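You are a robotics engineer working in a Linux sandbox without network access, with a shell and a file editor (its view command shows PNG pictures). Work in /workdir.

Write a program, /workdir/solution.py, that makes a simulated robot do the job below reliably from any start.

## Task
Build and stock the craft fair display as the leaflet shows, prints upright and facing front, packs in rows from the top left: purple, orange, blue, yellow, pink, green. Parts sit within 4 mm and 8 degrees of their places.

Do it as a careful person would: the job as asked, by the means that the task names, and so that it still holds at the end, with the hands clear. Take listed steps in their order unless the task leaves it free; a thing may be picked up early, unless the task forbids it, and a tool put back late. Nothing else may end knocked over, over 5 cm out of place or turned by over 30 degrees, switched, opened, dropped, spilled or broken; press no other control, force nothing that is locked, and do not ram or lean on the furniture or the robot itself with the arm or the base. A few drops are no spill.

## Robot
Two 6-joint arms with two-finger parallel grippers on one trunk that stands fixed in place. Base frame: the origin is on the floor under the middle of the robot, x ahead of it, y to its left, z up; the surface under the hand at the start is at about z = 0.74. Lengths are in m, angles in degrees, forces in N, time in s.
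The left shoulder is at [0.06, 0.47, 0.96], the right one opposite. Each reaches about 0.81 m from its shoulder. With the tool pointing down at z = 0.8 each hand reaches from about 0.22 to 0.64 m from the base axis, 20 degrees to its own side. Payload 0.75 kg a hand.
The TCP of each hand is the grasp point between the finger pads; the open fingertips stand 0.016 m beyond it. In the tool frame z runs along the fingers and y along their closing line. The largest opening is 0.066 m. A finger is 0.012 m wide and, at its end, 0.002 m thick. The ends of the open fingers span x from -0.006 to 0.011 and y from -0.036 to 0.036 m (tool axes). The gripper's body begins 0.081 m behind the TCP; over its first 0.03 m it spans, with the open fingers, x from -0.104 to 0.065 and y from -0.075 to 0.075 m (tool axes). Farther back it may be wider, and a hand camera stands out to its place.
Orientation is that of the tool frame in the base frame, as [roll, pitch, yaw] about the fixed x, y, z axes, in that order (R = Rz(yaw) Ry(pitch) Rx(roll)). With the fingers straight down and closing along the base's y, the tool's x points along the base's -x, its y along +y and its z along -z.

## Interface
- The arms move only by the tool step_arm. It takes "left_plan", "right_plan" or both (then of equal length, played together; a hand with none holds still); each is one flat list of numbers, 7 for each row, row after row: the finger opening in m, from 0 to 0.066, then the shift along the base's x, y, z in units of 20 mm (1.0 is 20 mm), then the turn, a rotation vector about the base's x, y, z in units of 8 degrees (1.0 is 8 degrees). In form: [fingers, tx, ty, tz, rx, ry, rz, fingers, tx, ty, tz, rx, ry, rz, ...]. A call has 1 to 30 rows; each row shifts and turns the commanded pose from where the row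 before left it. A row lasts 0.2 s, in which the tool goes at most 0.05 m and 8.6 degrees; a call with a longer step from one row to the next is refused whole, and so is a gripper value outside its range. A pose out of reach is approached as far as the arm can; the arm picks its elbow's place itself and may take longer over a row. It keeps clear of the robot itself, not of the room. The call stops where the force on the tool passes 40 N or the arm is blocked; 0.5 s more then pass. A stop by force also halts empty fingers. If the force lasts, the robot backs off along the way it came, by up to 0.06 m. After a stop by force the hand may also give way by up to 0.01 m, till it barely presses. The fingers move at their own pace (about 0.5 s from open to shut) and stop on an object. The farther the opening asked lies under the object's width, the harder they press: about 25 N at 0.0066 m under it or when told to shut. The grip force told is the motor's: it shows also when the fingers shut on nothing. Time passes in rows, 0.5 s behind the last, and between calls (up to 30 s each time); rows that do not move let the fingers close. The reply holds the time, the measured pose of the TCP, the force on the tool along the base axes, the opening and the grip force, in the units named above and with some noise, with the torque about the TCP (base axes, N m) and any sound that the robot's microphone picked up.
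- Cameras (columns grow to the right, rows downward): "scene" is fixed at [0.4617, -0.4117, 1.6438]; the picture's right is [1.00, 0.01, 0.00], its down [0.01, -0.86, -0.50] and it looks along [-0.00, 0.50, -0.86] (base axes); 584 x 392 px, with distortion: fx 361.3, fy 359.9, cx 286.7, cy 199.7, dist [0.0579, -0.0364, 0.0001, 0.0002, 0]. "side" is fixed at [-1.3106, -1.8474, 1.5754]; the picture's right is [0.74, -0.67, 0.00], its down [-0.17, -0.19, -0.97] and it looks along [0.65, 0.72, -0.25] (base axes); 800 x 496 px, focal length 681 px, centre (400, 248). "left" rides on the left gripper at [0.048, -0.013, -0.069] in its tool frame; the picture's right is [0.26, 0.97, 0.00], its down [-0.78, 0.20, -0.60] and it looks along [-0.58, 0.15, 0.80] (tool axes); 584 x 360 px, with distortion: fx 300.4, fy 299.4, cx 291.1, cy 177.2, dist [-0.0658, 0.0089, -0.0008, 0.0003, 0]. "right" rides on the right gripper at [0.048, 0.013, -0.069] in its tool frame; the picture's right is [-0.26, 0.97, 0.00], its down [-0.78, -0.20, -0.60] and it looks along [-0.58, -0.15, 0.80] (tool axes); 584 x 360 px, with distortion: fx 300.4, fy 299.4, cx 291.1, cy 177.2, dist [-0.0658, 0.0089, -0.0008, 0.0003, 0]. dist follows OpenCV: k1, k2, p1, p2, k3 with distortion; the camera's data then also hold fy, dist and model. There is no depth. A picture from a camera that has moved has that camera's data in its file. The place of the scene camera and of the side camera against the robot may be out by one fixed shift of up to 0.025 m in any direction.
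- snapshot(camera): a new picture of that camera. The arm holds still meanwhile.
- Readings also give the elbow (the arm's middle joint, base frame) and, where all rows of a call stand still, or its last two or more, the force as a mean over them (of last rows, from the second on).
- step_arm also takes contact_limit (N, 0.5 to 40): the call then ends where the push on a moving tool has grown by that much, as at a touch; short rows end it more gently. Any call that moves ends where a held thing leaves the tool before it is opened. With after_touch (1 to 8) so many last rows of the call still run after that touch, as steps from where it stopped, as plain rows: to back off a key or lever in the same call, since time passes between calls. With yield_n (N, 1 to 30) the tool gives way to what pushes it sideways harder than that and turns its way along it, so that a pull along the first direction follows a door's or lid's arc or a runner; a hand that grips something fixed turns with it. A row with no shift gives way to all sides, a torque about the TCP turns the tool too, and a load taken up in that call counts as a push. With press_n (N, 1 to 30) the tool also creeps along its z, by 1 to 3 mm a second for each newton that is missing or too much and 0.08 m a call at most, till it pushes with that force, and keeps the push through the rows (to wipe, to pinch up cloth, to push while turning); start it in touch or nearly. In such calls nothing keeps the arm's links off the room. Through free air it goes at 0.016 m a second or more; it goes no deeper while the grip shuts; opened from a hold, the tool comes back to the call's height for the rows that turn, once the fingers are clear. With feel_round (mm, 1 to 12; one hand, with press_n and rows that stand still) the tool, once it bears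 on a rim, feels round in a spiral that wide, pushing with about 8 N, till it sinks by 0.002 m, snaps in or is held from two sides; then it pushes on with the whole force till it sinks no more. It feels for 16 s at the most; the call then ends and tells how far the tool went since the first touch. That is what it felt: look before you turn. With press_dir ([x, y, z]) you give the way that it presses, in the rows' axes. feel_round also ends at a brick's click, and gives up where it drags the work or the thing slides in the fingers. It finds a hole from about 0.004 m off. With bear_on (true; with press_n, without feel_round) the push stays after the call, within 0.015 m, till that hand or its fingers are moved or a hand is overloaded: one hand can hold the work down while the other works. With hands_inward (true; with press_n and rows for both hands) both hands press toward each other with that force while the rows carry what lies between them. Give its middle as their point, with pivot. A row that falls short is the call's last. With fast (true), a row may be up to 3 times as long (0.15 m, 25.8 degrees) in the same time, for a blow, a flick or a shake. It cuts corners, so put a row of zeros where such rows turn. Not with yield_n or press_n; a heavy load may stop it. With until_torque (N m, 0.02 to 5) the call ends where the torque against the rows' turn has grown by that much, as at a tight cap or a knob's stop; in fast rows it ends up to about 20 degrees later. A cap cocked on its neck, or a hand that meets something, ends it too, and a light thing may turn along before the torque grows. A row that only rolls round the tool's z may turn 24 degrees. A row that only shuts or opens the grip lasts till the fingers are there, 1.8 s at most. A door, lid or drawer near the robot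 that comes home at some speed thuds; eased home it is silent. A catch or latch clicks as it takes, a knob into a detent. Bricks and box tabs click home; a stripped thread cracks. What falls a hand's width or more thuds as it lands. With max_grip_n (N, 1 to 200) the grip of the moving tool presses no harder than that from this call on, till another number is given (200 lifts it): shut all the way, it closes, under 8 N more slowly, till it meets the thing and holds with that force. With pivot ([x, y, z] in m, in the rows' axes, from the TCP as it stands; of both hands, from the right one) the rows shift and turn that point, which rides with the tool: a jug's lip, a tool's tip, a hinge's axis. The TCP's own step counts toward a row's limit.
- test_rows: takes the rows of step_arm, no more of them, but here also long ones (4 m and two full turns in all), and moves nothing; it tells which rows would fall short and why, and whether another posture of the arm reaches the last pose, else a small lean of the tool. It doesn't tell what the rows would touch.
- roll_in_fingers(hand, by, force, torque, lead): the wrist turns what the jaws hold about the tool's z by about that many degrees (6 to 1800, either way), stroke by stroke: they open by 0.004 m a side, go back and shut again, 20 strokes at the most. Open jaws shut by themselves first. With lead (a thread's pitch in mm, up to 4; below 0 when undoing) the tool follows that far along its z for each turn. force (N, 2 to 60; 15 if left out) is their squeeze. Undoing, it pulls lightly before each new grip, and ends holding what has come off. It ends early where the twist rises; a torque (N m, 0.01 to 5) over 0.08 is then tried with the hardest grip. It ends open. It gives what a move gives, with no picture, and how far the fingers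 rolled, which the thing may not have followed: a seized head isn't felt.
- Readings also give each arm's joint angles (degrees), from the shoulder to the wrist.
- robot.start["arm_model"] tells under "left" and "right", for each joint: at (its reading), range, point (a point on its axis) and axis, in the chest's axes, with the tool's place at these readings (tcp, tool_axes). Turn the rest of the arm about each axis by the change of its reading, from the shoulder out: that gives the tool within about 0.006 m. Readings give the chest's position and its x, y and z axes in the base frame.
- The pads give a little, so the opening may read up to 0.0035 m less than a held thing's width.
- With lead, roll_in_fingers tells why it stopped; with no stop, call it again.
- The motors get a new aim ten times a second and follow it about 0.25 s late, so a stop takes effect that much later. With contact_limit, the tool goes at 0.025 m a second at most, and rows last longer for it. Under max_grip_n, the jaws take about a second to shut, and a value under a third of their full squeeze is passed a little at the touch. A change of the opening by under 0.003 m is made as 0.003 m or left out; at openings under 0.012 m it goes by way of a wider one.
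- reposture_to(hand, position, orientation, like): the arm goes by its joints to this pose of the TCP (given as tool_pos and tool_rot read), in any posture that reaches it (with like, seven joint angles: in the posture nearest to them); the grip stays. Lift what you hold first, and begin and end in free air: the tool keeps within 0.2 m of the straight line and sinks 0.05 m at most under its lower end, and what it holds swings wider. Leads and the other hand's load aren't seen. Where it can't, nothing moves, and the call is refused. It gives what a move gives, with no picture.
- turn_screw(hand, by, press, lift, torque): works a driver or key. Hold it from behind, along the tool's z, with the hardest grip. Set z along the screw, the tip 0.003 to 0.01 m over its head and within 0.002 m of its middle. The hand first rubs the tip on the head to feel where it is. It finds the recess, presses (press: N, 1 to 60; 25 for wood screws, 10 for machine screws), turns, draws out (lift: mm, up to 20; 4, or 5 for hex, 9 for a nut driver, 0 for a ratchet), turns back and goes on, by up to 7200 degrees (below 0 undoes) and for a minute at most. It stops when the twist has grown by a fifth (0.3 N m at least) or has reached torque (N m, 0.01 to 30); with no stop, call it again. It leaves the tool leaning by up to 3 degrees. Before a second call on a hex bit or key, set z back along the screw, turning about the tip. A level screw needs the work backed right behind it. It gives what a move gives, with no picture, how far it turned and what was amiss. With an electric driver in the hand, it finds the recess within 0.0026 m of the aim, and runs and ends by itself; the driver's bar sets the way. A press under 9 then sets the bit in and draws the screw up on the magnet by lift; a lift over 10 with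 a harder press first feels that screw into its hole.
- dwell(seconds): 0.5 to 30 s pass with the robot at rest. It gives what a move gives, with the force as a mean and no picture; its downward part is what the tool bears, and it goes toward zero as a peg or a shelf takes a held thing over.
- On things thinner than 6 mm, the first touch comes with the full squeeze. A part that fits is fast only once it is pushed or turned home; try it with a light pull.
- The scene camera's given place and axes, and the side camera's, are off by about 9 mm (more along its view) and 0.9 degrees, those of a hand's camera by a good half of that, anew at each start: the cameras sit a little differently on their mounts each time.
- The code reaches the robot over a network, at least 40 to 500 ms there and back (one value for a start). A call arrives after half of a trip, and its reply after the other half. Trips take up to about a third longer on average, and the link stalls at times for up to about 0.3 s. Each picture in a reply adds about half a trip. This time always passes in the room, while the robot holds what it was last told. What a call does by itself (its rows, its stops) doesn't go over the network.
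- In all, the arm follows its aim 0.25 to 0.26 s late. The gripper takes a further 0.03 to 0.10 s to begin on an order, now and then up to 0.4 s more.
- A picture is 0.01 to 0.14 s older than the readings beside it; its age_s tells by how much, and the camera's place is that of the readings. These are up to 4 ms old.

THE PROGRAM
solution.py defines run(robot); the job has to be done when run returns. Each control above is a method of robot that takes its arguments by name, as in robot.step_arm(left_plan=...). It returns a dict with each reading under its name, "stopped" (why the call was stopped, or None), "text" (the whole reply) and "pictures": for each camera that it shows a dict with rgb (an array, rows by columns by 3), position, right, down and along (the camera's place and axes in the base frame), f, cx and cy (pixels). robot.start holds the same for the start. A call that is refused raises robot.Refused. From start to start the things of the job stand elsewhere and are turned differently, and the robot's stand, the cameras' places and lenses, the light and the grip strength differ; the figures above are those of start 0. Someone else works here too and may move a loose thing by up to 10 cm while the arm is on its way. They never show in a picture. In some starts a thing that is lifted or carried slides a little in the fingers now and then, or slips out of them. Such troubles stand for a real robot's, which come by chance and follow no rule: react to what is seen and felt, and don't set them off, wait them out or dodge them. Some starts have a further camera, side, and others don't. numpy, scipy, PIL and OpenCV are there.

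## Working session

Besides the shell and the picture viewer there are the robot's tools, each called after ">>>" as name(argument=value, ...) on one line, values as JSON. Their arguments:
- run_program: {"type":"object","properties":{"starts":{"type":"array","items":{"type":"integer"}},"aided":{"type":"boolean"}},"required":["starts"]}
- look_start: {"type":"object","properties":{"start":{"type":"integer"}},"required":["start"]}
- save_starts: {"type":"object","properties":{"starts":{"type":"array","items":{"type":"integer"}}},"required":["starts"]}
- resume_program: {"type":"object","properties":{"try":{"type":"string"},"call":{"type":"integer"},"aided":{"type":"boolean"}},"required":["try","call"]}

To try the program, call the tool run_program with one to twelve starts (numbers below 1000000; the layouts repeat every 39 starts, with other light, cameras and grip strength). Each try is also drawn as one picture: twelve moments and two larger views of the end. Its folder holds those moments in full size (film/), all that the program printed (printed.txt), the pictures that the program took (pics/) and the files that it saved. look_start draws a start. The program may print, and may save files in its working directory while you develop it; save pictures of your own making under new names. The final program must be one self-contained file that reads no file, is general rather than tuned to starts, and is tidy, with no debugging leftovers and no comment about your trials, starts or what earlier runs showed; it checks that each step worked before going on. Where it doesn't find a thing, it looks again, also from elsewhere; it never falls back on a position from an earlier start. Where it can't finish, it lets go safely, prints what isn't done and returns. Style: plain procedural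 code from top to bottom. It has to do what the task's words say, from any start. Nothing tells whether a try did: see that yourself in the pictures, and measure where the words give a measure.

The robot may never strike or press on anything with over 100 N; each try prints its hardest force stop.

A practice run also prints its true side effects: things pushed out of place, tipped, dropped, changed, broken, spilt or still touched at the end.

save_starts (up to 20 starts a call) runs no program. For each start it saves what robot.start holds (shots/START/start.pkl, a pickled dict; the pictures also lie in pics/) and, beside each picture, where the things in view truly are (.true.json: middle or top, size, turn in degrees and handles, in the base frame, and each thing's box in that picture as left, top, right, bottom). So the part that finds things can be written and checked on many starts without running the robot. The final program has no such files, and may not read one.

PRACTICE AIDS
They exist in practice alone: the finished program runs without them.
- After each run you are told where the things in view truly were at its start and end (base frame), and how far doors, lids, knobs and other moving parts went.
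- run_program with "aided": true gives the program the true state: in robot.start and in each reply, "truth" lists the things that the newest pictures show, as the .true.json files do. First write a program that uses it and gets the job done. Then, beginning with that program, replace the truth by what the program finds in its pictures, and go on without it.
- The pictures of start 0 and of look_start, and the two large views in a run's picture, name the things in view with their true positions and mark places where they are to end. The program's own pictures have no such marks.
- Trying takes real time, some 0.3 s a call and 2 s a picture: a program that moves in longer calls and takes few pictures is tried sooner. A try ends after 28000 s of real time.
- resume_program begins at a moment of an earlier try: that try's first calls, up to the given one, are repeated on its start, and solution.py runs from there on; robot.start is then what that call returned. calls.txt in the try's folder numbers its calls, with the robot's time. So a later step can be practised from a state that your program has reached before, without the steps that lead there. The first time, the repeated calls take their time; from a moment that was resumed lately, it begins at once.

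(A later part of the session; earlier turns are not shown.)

```bash
cd /workdir && OMP_NUM_THREADS=1 python rl.py 027_start69 '[76,77,43,46]' 3 0.9; cp v/m.png v/m1.png; grep -v 'play n' runs/027_start63/log.txt | cut -c1-150 | awk '/WILL DROP pack/{f=1} f' | awk '/look#/{k=$2; next} {print k, $0}' | grep -v 'spray\|GET_CLEAR\|in do_job\|shelf\|side\|TAKE_S\|DO_JOB' | head -50
```

```text
  651.7 WILL DROP pack 4 ['right', 8, 58.9]
  651.7 PUT_IN right lean0 sink0 w60 p[ 1  0 48] a[ 0.87  0.   -0.5 ] c[0.5  0.   0.87] to [ 28. -40.  77.] real 1489
  670.9   STOPPED DEV DROP
  670.9 SETBACK in put_in the pack 4 has slipped out
look#58  685.8   stock 7s []
look#58  685.8         pack 4 placed [-48.1  40.   28.8] [-5.  -0.1 -0.3]
look#58  685.8 PICK_UP pack 4 left cost 6.6 lean0 sink0 w60 p[ 0  0 46] a[ 0.87  0.   -0.5 ] c[0.5  0.   0.87] real 1559
look#59  701.1        pack 4 placed 0.38/253 at [-48.1  40.   28.8  -0.1  -5.   -0.3] moved [0. 0. 0. 0. 0. 0.]
look#59  701.1 SETBACK in pick_up the pack 4 is not seen where it was
look#60  707.1        REFUTED pack 4 placed 0.27/63
look#63  714.1   stock 6s []
look#63  714.1         pack 4 placed [-48.1  40.   28.8] [-5.  -0.1 -0.3]
look#63  714.1 PICK_UP pack 4 left cost 7.5 lean0 sink0 w60 p[ 0  0 46] a[ 0.87  0.   -0.5 ] c[0.5  0.   0.87] real 1609
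look#64  723.8        pack 4 placed 0.39/248 at [-48.1  40.   28.8  -0.1  -5.   -0.3] moved [0. 0. 0. 0. 0. 0.]
look#64  731.4 SETBACK in pick_up the grip on the pack 4 has missed
look#70  756.0   stock 8s []
look#70  756.0         pack 4 placed [-47.5  40.1  29. ] [-2.5  0.1 -0.5]
look#70  756.0 PICK_UP pack 4 left cost 8.7 lean0 sink0 w60 p[ 0  0 54] a[ 0.87  0.   -0.5 ] c[0.5  0.   0.87] real 1672
look#71  765.6        pack 4 placed 0.38/241 at [-47.5  40.1  29.    0.1  -2.5  -0.5] moved [0. 0. 0. 0. 0. 0.]
look#71  773.2 SETBACK in pick_up the grip on the pack 4 has missed
look#72  780.6        REFUTED pack 4 placed 0.00/26
look#76  792.3        REFUTED pack 4 placed 0.28/97
look#77  792.3        REFUTED pack 4 placed 0.13/85
look#77  792.3 LOOK_ROUND pack 4 real 1732
look#84  840.4   stock 27s []
look#84  840.4         pack 4 loose [  12.4 -343.2    5.9] [-91.    2.3  90.9]
look#84  840.4 PICK_UP pack 4 right cost 18.3 lean0 sink7 w62 p[ 11 -15  31] a[-0.97 -0.26  0.  ] c[-0.26  0.97  0.  ] real 1809
look#85  865.9        pack 4 loose 0.73/74 at [  11.1 -342.7    5.7   68.1  -66.9   68.5] moved [-0.2  1.3 -0.5 -1.6  2.9  0.7]
look#85  875.9 HAND_OVER lean0 sink0 w60 p[ 0  0 30] a[ 0.97  0.   -0.26] c[0.26 0.   0.97] at [-104.  -74.  215.   74.  -29.  -56.] real 1843
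look#86  886.0        pack 4 held 0.48/447 at [-102.   -73.5  212.3   73.8  -30.1  -56. ] moved [-1.4 -0.1  0.1 -0.2 -0.   0.1] slip [ 1.5  0.  -7.2  0.  -0. 
look#86  886.0 SETBACK in hand_over the pack 4 is not seen in the hand
look#86  886.0 HAND_OVER lean0 sink0 w60 p[ 0  0 30] a[ 0.97  0.   -0.26] c[0.26 0.   0.97] at [-100. -130.  159.   52.  -26.  -49.] real 1869
look#87  895.5        pack 4 held 0.48/427 at [ -99.9 -128.5  158.8   51.4  -26.2  -49.3] moved [-0.9  0.4  0.1 -0.  -0.1 -0. ] slip [ 1.5  0.  -7.2  0.  -0. 
look#87  895.5 SETBACK in hand_over the pack 4 is not seen in the hand
look#87  895.5 HAND_OVER lean0 sink0 w60 p[ 0  0 30] a[ 0.97  0.   -0.26] c[0.26 0.   0.97] at [-125. -108.  180.   47.  -31.  -46.] real 1893
look#88  905.1        pack 4 held 0.48/425 at [-125.6 -106.4  181.    47.5  -31.1  -45.9] moved [-0.7  0.3  0.5 -0.1 -0.   0. ] slip [ 1.5  0.  -7.2  0.  -0. 
look#88  905.1 SETBACK in hand_over the pack 4 is not seen in the hand
look#88  905.1 PUT_BACK  real 1913
look#88  905.1 HAND_OVER lean0 sink0 w4 p[ 0 10  9] a[ 0.   -0.87 -0.5 ] c[ 0.   -0.5   0.87] at [-106.   22.  226.   42.  -47.  -54.] real 1913
look#89  924.9        pack 4 held 0.80/168 at [-103.8   17.4  226.5   48.3  -45.6  -65. ] moved [  4.   -1.8  -0.6   1.4  -1.6 -12. ] slip [-3.4  0.8 -6.3 -1.
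look#89  941.1 HAND_OVER lean0 sink0 w4 p[ 0  0 42] a[ 0.    0.26 -0.97] c[0.   0.97 0.26] at [-113. -119.  176.   10.   10.  -15.] real 1978
look#89  941.1   SHORT right 0.1
look#90  951.1        pack 4 held 0.99/138 at [-114.8 -121.1  179.     8.5    9.9  -16.2] moved [ 0.1 -0.9  0.4 -0.8  0.1  0.1] slip [-0.6  0.2  2.7  0.1  0.4
look#90  963.2 PUT_IN right lean0 sink0 w4 p[ 0  0 42] a[ 0.    0.26 -0.97] c[0.   0.97 0.26] to [ -20. -393.    2.] real 2019
look#91  969.6        pack 4 held 0.93/94 at [ -21.6 -396.2   57.8   -1.    -0.5    0.4] moved [ 0.6 -0.9  0.  -1.  -1.1  0.2] slip [-1.4  0.4 -0.4 -1.  -0.9 
look#92  980.0        pack 4 held 0.92/60 at [ -18.  -392.     8.     4.7    0.1    0.9] moved [-1.1  3.1  1.   4.3  0.8  0.9] slip [-1.9  0.6 -1.8 -0.   3.5 
look#93  987.6        pack 4 stored 0.86/65 at [ -17.1 -397.4    5.4    1.6   -2.4   -0.3] moved [-0.3 -0.1 -0.   1.4 -1.9 -0.2]
look#93  987.6 SETBACK in put_in the pack 4 does not sit right
look#93  987.6 SETBACK in put_back the pack 4 does not sit right
look#93  995.5 left errors [-0.48 -0.12  0.17 -0.1  -0.14 -0.03 -0.42 -0.33 -0.35  0.15  0.46  4.24 -0.   -0.06  0.04  0.04  0.06  0.  ] mount [ 2.95 -4.97 11
```

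View /workdir/v/m1.png

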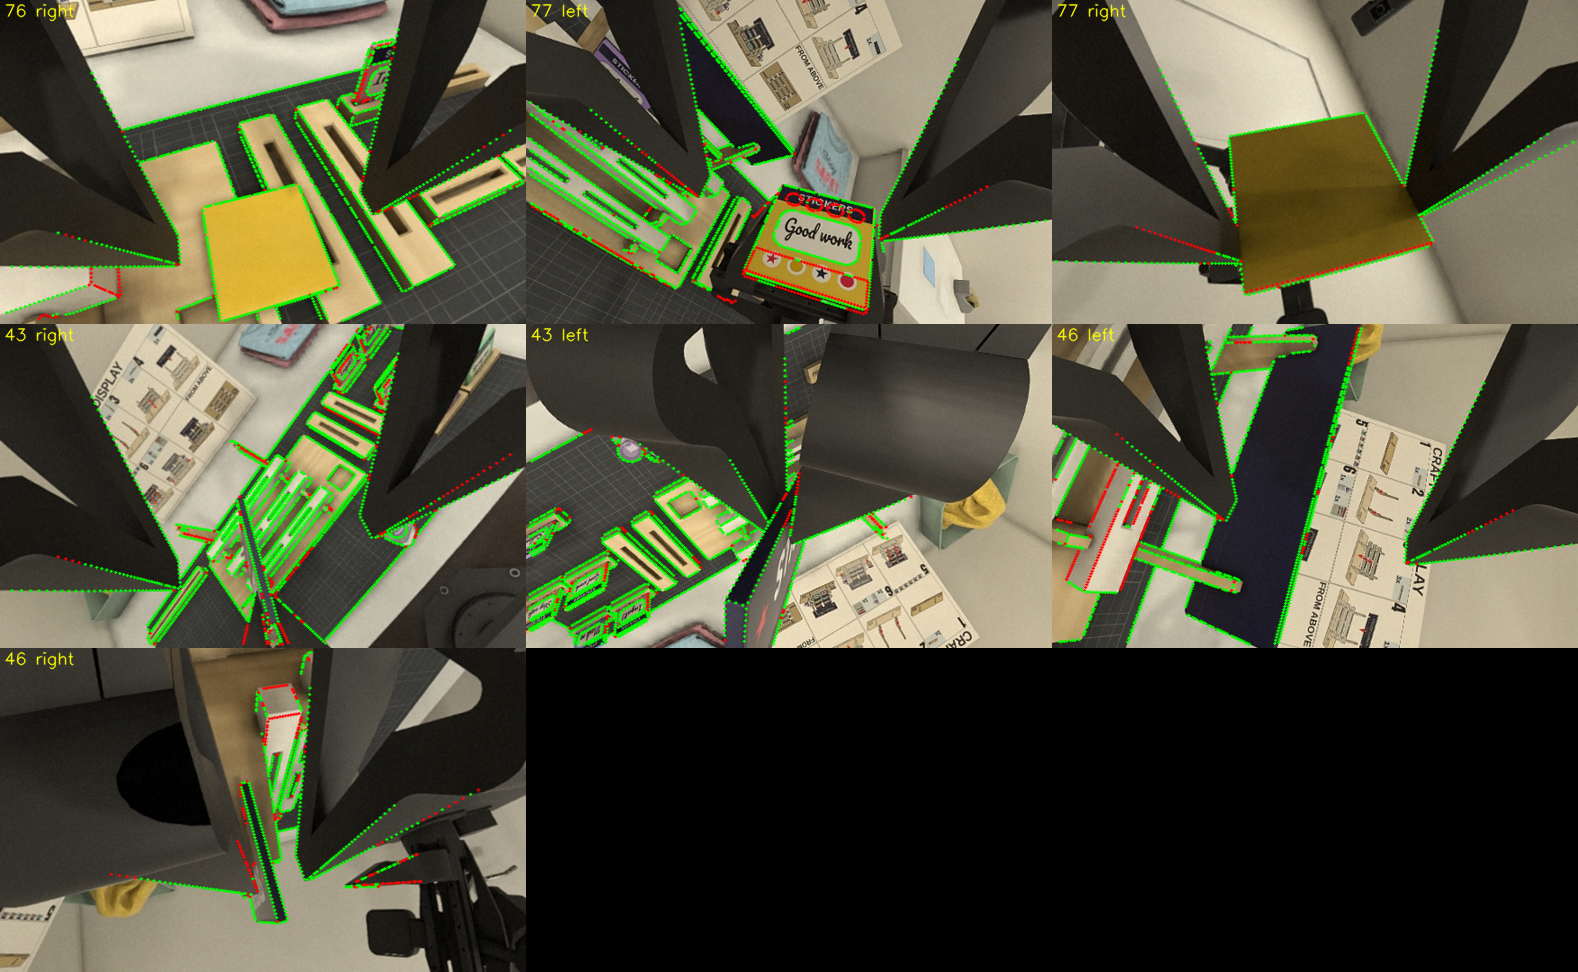

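```bash
cd /workdir && ls && wc -l src/*.py && cat build.py && cat src/30_kit.py
```

```text
a1.py
a2.py
b1.py
b2.py
ba.py
build.py
c1.py
cams1.pkl
cams2.pkl
d1.py
d10.py
d11.py
d12.py
d13.py
d14.py
d15.py
d16.py
d17.py
d18.py
d2.py
d20.py
d21.py
d22.py
d23.py
d24.py
d25.py
d26.py
d27.py
d28.py
d29.py
d3.py
d30.py
d31.py
d32.py
d4.py
d5.py
d6.py
d7.py
d8.py
d9.py
dev.py
e1.py
e2.py
e3.py
e30.py
e31.py
e32.py
e33.py
e34.py
e35.py
e4.py
e5.py
ed.py
f1.py
f2.py
finger.pkl
g1.pkl
g1.py
g2.py
kin0.py
lay.pkl
lay.py
lay2.py
lg.sh
lib0.py
m1.py
m2.py
m3.py
m4.py
m5.py
m6.py
m7.py
m8.py
mont.py
o1.txt
o2.txt
p1.py
p2.py
p3.py
pics
pk_fit.py
rl.py
rp.py
rr.py
runs
s1.py
shots
solution.py
sp_fit.py
src
st.py
st1.py
start0
t1.py
t2.py
t3.py
tail.py
up.py
v
w1.py
w2.py
w3.py
x_body.py
    84 src/10_geo.py
   174 src/20_shape.py
   226 src/30_kit.py
   233 src/40_fit.py
   212 src/50_arm.py
   474 src/60_look.py
   387 src/70_plan.py
   258 src/80_skill.py
   382 src/90_run.py
  2430 total
import sys,glob
s=''.join(open(f).read() for f in sorted(glob.glob('/workdir/src/*.py')))
if len(sys.argv)>1:
    s+=open('/workdir/tail.py').read()+'JOB_LIMIT = 99\nDROPS = lambda seed, k: False\n'+'\n'.join(sys.argv[2:])+'\n'
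open('/workdir/solution.py','w').write(s); compile(s,'solution.py','exec'); print(len(s.split('\n')),'lines')

# ---------------------------------------------------------------- the hand and the arm's links, as shapes

PAD, FINGERTIP = np.array([3.8, 0, 9.0]), np.array([3.8, 0, 16.2])
WIDE_OPEN = 66


@lru_cache(None)
def finger_shape(side):
    """A finger at zero opening, in the tool's frame."""
    mirror = np.array([1, side, 1])
    a, b, c, d = np.array([(-1.24, .14, 16.2), (8.79, .14, 16.2), (8.79, 1.85, 16.2), (-1.24, 1.85, 16.2)]) * mirror
    e, f, g, h = np.array([(-19.6, 5.1, -36), (18.96, 5.1, -36), (19.26, 24.3, -36), (-17, 24.3, -36)]) * mirror
    inner, outer, near, far = np.array([(0, -1, -.08), (0, 1, .33), (1, 0, .25), (-1, 0, .33)]) * mirror
    solids = [np.array([a, b, c, d, e, f, g, h]),
              np.vstack([[e, f, g, h], corners((-23, 27), (6, 27), (-48, -59)) * mirror]),
              corners((-19, 18), (7, 27), (-59, -75)) * mirror]
    edges = [edge(a, b, inner, Z), edge(a, e, inner, far), edge(c, g, near, outer), edge(b, f, inner, near)]
    return make_shape(solids, edges, DARK)


@lru_cache(None)
def palm_shape(side):
    wrist = [(x, y, z) for x, y in turn(Z, np.arange(8) * 45.0)[:, :2, 0] * 40 for z in (-138, -225)]
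    mount = [(x, y, z) for y in (-24, 24) for x, z in [(-100, -99), (-62, -112), (-72, -138), (-112, -120)]]
    return make_shape([corners((-18, 20), (-74, 74), (-73, -102)), corners((-40, 20), (-17, 17), (-96, -140)),
                       corners((18, 66), (2 * side, 25 * side), (-68, -93)), np.array(mount),
                       corners((-75, -30), (-16, 16), (-114, -140)), np.array(wrist)], [], DARK)


@lru_cache(None)
def palm_skin(side):
    return skin(palm_shape(side).solids, 9)


@lru_cache(None)
def hand_shape(side, opening):
    solids = [s + Y * k * opening / 2 for k in (-1, 1) for s in finger_shape(k).solids]
    shape = make_shape(solids + palm_shape(side).solids, [], DARK)
    shape.cloud = make_cloud(np.vstack([skin(solids, 5), palm_skin(side)]))
    return shape


@lru_cache(None)
def link_shapes():
    upper = make_shape([corners((-30, 30), (-40, 40), (0, 320)), corners((-30, 90), (-40, 40), (265, 335))], [], DARK)
    fore = make_shape([corners((-32, 32), (-36, 36), (-30, 325))], [], DARK)
    for shape in (upper, fore):
        shape.cloud = make_cloud(skin(shape.solids, 22))
    return upper, fore


# ---------------------------------------------------------------- the kit
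# The board's frame lies on the mat under the middle of the base: x to the back, y to the left, z up.
# A part's frame lies at the middle of its lower end, with the board's axes when the part is in its place.

STEPS = [(-48, 26), (-10, 50), (28, 74)]
SIDE_SLOTS = [85, -85]
SIGN_SLOT, TAG_SLOT, POCKET = (60, 0, 128), (-48, 141, 2), (-42.2, -141.8, 3.8)
RACKS = [(15, -205, 3), (15, -253, 3)]
SIGN_HOLDER, TAG_HOLDER = (85, 310, 2), (-130, 130, 2)
PACK_HOLDERS = [(x, y, 2) for x in (-115, -20, 75) for y in (-315, -393)]
SHELF_HEIGHT, NOTCH_DEPTH, PACK_DEPTH = 22, 5, 14
PACK_HUES = {'purple': 272, 'orange': 22, 'blue': 208, 'yellow': 48, 'pink': 335, 'green': 140}


def fixture_shapes():
    """What stands fast on the table, by name."""
    slots = [e for y in SIDE_SLOTS for e in slot_edges((-45.5, 45.5), around(y, 3.5), 14, 1.5)]
    slots += slot_edges(around(TAG_SLOT[0], 2), around(TAG_SLOT[1], 23.5), 14, 1.5)
    slots += slot_edges(around(POCKET[0], 18.2), around(POCKET[1], 18.2), 14, 1.5)
    mat = [(-190, 130), (-435, 435), (-8, -0.4)]
    shapes = {'table': make_shape([corners((-236, 500), (-565, 573), (-40, -8))], [], LIGHT),
              'mat': make_shape([corners(*mat)], [e for e in box_edges(*mat) if min(e[2], e[5]) > -4], DARK),
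              'base': block((-76, 76), (-170, 170), (0, 14), WOODEN, slots)}
    holders = [(p, 72, 14, 13.8) for p in RACKS] + [(p, 11, 37, 13.8) for p in PACK_HOLDERS]
    holders += [(SIGN_HOLDER, 11, 117, 15.7), (TAG_HOLDER, 10.5, 29.5, 13.8)]
    for k, (p, x, y, top) in enumerate(holders):
        shapes[f'holder {k}'] = block(around(p[0], x), around(p[1], y), (0, top), WOODEN)
    return shapes


def room_shapes():
    """What stands round the mat and must not be touched: the wall, the chest, the basket, the leaflet and the shirts."""
    slope = [(x, y, z) for y in (-600, 600) for x, z in [(238, -8), (238, 40), (385, 280), (385, 900), (600, 900), (600, -8)]]
    solids = [corners((-900, 600), (592, 700), (-100, 900)), corners((20, 600), (-1500, -570), (-700, 165)),
              corners((220, 430), (320, 570), (-8, 115)), np.array(slope, float)]
    return [make_shape([solid], [], LIGHT) for solid in solids]


def side_shape():
    outline = [(-70, 11), (-45, 11), (-45, 0), (45, 0), (45, 11), (71, 11), (71, 161), (64.5, 161), (62.5, 159),
               (62.5, 137), (57.5, 137), (57.5, 159), (55.5, 161), (49.2, 161)]
    pieces = [[(-45, 0), (45, 0), (45, 11), (-45, 11)], [(-70, 11), (71, 11), (71, 23), (-70, 23)],
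              [(38.6, 71), (71, 71), (71, 137), (45.9, 137), (38.6, 85)],
              [(45.9, 137), (57.5, 137), (57.5, 161), (49.2, 161)], [(62.5, 137), (71, 137), (71, 161), (62.5, 161)]]
    for k, (x, z) in reversed(list(enumerate(STEPS))):
        z, front = z - 3, x - 24 if k else -70
        lip = [(x - 10.6, z), (x - 10.6, z + 8), (x - 12.6, z + 10), (front, z + 10)]
        outline += [(x + 10.6, z + 14), (x + 10.6, z)] + lip
        pieces.append(lip + [(front - 1.7 * (k > 0), z)])
        if k:
            pieces.append([(x - 27.4, z - 24), (71, z - 24), (71, z), (x - 25.7, z), (x - 27.4, z - 10)])
    solids = [np.array([(x, y, z) for x, z in piece for y in (-3, 3)], float) for piece in pieces]
    return make_shape(solids, prism_edges(outline, 1, -3, 3), WOODEN)


def notched_bar(half, height, depth, tone, more=()):
    """A shelf or the sign: it spans both sides, with a notch for each."""
    notch = [(-5.6, 0), (-3.8, 1.8), (-3.8, depth), (3.8, depth), (3.8, 1.8), (5.6, 0)]
    outline = [(-110, 0)] + [(c + y, z) for c in (-85, 85) for y, z in notch] + [(110, 0), (110, height), (-110, height)]
    solids = [corners((-half, half), (-110, 110), (depth, height))]
    solids += [corners((-half, half), y, (0, depth)) for y in [(-110, -88.8), (-81.2, 81.2), (88.8, 110)]]
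    return make_shape(solids, prism_edges(outline, 0, -half, half) + list(more), tone)


def spray_shape():
    """A square bottle with round corners, a collar, a cap, and a ring on its +x side."""
    def square(inset, z, count=24):
        return circle(7.5 - inset, z, count) + 9.3 * np.sign(circle(1, 0, count))

    rings = [[circle(1), square(1.8, 0), square(0, 1.4), square(0, 59.5), square(3, 61)],
             [circle(1, 66), circle(12, 66), circle(12, 79.5), circle(10.6, 79.5)],
             [circle(10.6, 80.5), circle(10.6, 100.8), circle(9.4, 102), circle(1, 102)],
             put(frame((22, 0, 77)) @ spin(1, -np.arange(0, 361, 22.5)), circle(1.05, 0, 8) + 9 * X)]
    edges = [e for row in rings for e in round_edges(row)]
    edges += [edge(a, b, a + b - 132 * Z, a + b - 132 * Z, Z, rule=4, runs_on=9)
              for a, b in zip(circle(12, 66), np.roll(circle(12, 66), 1, 0))]
    solids = [np.vstack(row) for row in [(square(0, 0.5, 8), square(0, 59.5, 8), circle(9, 65, 8)),
                                         (circle(12, 66, 12), circle(12, 79.5, 12)), (circle(10.6, 79.5, 12), circle(10.6, 101.5, 12))]]
    shape = make_shape(solids, edges, MIXED)
    shape.bulk = make_shape(solids + [corners((11, 32.2), (-1.5, 1.5), (66.5, 87.5))], [], MIXED)
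    return shape


def grid(x, y, z):
    return corners(*(np.atleast_1d(v) for v in (x, y, z)))


def make_grips(bulk, pinches, sink=0):
    """pinches: for each way of taking the part, the closing axis, the width, the points and a surcharge.
    With sink, the points lie off its faces, and the fingertips go on by so much, down to what it lies on."""
    frames, widths, costs = [], [], []
    for axis, width, points, surcharge in pinches:
        reference = Z if abs(axis[2]) < 0.5 else X
        ways = turn(axis, np.arange(0, 360, 15.0)) @ reference
        for y in (axis, -axis):
            R = np.stack([np.cross(y, ways), np.broadcast_to(y, ways.shape), ways], -1)
            frames.append((frame(points[:, None], R) @ frame(-PAD)).reshape(-1, 4, 4))
            widths += [width] * len(frames[-1])
            costs += [surcharge] * len(frames[-1])
    frames, widths = np.concatenate(frames), np.array(widths)
    aloof = distance_to(bulk, put(frames, FINGERTIP)) * bool(sink)
    room, costs = np.where(aloof < 4.5, 8.0, 0), np.array(costs) + 4 * (aloof > 3.5)
    for side, back in itertools.product((-1, 1), (0, 20)):
        close_in(room, make_cloud(palm_skin(side)), drawn_back(frames, back), [(bulk, np.eye(4))])
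    for width, back in itertools.product(np.unique(widths), (0, 12, 24)):
        spare = np.where(widths == width, 2.0, -1)
        close_in(spare, hand_shape(1, opening_for(width)).cloud, drawn_back(frames, back), [(bulk, np.eye(4))])
        room[(widths == width) & (spare < 2 - 1.5 * bool(sink))] = 0
    keep = room >= 8
    return Bag(T=frames[keep], width=widths[keep], cost=costs[keep], lean=np.eye(4), sink=sink)


def make_kind(shape, pinches, seat, gates, rests, turns=(0,), lookalikes=(), by_rim=(), leans=(), clarity=1):
    """seat: the points that go into its slot; gates: the heights over its place at which it may catch on a rim;
    rests: the ways in which it can lie on the table, in groups, the likelier first; turns: its equal ways round;
    lookalikes: the other ways round in which it has nearly the same outline; by_rim: pinches for when it lies flat;
    leans: angles about its length from which the closing fingers roll it straight;
    clarity: how much of its outline shows, beside that of a thing that isn't see-through."""
    bulk = getattr(shape, 'bulk', shape)
    grips = make_grips(bulk, pinches)
    shifts = [Bag(**dict(vars(grips), cost=grips.cost + 4, lean=frame(shape.centre) @ spin(1, a) @ frame(-shape.centre)))
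              for a in leans]
    if by_rim:
        out = np.outer([-1, 1], shape.half == shape.half.min()) * (shape.half.min() + length(FINGERTIP - PAD) + 2)
        shifts.append(make_grips(bulk, [(axis, width, (points[:, None] + out).reshape(-1, 3), surcharge)
                                        for axis, width, points, surcharge in by_rim], 2 * shape.half.min() + 3))
    return Bag(shape=shape, bulk=bulk, cloud=make_cloud(skin(bulk.solids, 6)), seat=np.array(seat, float), gates=gates,
               depth=gates[0], rests=rests, turns=turns, lookalikes=list(lookalikes), grips=grips, makeshifts=shifts,
               clarity=clarity)


def opening_for(width):
    return int(min(width + 12, WIDE_OPEN))


def part_kinds():
    def band(x, y, low, high):
        return print_edges(x, np.array([(-y, low), (-y, high), (y, high), (y, low)]), 0)

    side = side_shape()
    panel = print_edges(-2, circle(7.7, 0, 16) + np.sign(circle(1, 0, 16)) * [15.4, 5, 0] + 30.15 * Y, 3)
    discs = [e for y in (-19.1, -6.35, 6.35, 19.1) for e in print_edges(-2, circle(4.8, 0, 12) + [y, 9.5, 0], 0.7)]
    faces = grid(np.arange(-62, 70, 12.0), 0, np.r_[19, 30:160:12.0])
    faces = faces[(distance_to(side, faces[:, None] + turn(Y, np.arange(8) * 45.0) @ X * 6.5) < 1e-3).all(1)]
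    square_grips = [(axis, 34, grid(0, 0, (14, 26, 38, 50)) + aside * np.cross(axis, Z) - abs(aside) * Z, abs(aside) / 4)
                    for axis in (X, Y) for aside in (-6, 0, 6)]
    round_grips = [(axis, 21, grid(0, 0, 93), 2) for axis in turn(Z, np.arange(0, 180, 15.0)) @ X]
    slots = [e for y in (-40, 40) for e in slot_edges((-2.8, 2.8), around(y, 31), SHELF_HEIGHT, 1.5)]
    span, unslotted, notches = np.r_[-100, -75:76:12.5, 100], (-100, -75, 0, 75, 100), [(0, -85, 0), (0, 85, 0)]
    flat, upright = [spin(1, 90), spin(1, -90)], [np.eye(4)]
    return {
        'side': make_kind(side, [(Y, 6, faces, 0)], [(-45, 0, 0), (45, 0, 0)], [11], [[spin(0, 90), spin(0, -90)]],
                          by_rim=[(Z, 47, grid(-10, 0, 23.5), 0), (Z, 57, grid(-28, 0, 28.5), 2), (X, 32, grid(54.8, 0, 79), 3),
                                  (Z, 22, grid(-65, 0, 22), 5), (X, 28, grid(57, 0, 112), 5), (X, 26, grid(58, 0, 131), 7)]),
        'shelf': make_kind(notched_bar(10, SHELF_HEIGHT, NOTCH_DEPTH, LIGHT, slots),
                           [(X, 20, grid(0, span, (11, 15)), 0), (X, 20, grid(0, span[::2], (4, 19)), 3),
                            (Z, 22, grid((-3, 3), unslotted, 11), 1), (Z, 22, grid((-7, 7), unslotted, 11), 3)],
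                           notches, [10, NOTCH_DEPTH], [[spin(1, a) for a in (0, 90, 180)]], (0, 180),
                           frame(Z * SHELF_HEIGHT / 2) @ spin(1, [90, 180, 270]) @ frame(-Z * SHELF_HEIGHT / 2),
                           leans=(-16, 16)),
        'sign': make_kind(notched_bar(2, 64, 12, DARK), [(X, 4, grid(0, span, (10, 40, 54)), 0)], notches, [36, 12], [flat],
                          by_rim=[(Z, 64, grid(0, (-60, -30, 0, 30, 60), 32), 0)]),
        'pack': make_kind(block((-2, 2), (-29.8, 29.8), (0, 62), MIXED, band(-2, 29, 47.7, 60.8) + panel + discs),
                          [(X, 4, grid(0, (-21, -10, 0, 10, 21), (9, 30, 42, 53)), 0),
                           (Y, 60, grid(0, 0, (22, 30, 38, 46, 54)), 1)], [(0, -30, 0), (0, 30, 0)], [PACK_DEPTH], [flat],
                          by_rim=[(Y, 60, grid(0, 0, (16, 31, 46)), 0), (Z, 62, grid(0, (-15, 0, 15), 31), 2)]),
        'tag': make_kind(block((-1.5, 1.5), (-22.5, 22.5), (0, 60), LIGHT, band(-1.5, 21.7, 53.6, 59)),
                         [(X, 3, grid(0, (-13, 0, 13), (9, 30, 40, 51)), 0),
                          (Y, 45, grid(0, 0, (30, 40, 50)), 3)], [(0, -22, 0), (0, 22, 0)], [12], [flat],
                         by_rim=[(Y, 45, grid(0, 0, (16, 30, 44)), 0), (Z, 60, grid(0, 0, 30), 2)]),
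        'spray': make_kind(spray_shape(), square_grips + round_grips,
                           corners((-14, 14), (-14, 14), (0,)), [10.5], [upright, [spin(1, -90), spin(0, 90), spin(0, -90)]],
                           lookalikes=spin(2, [90, 180, 270]), clarity=0.8),
    }
```

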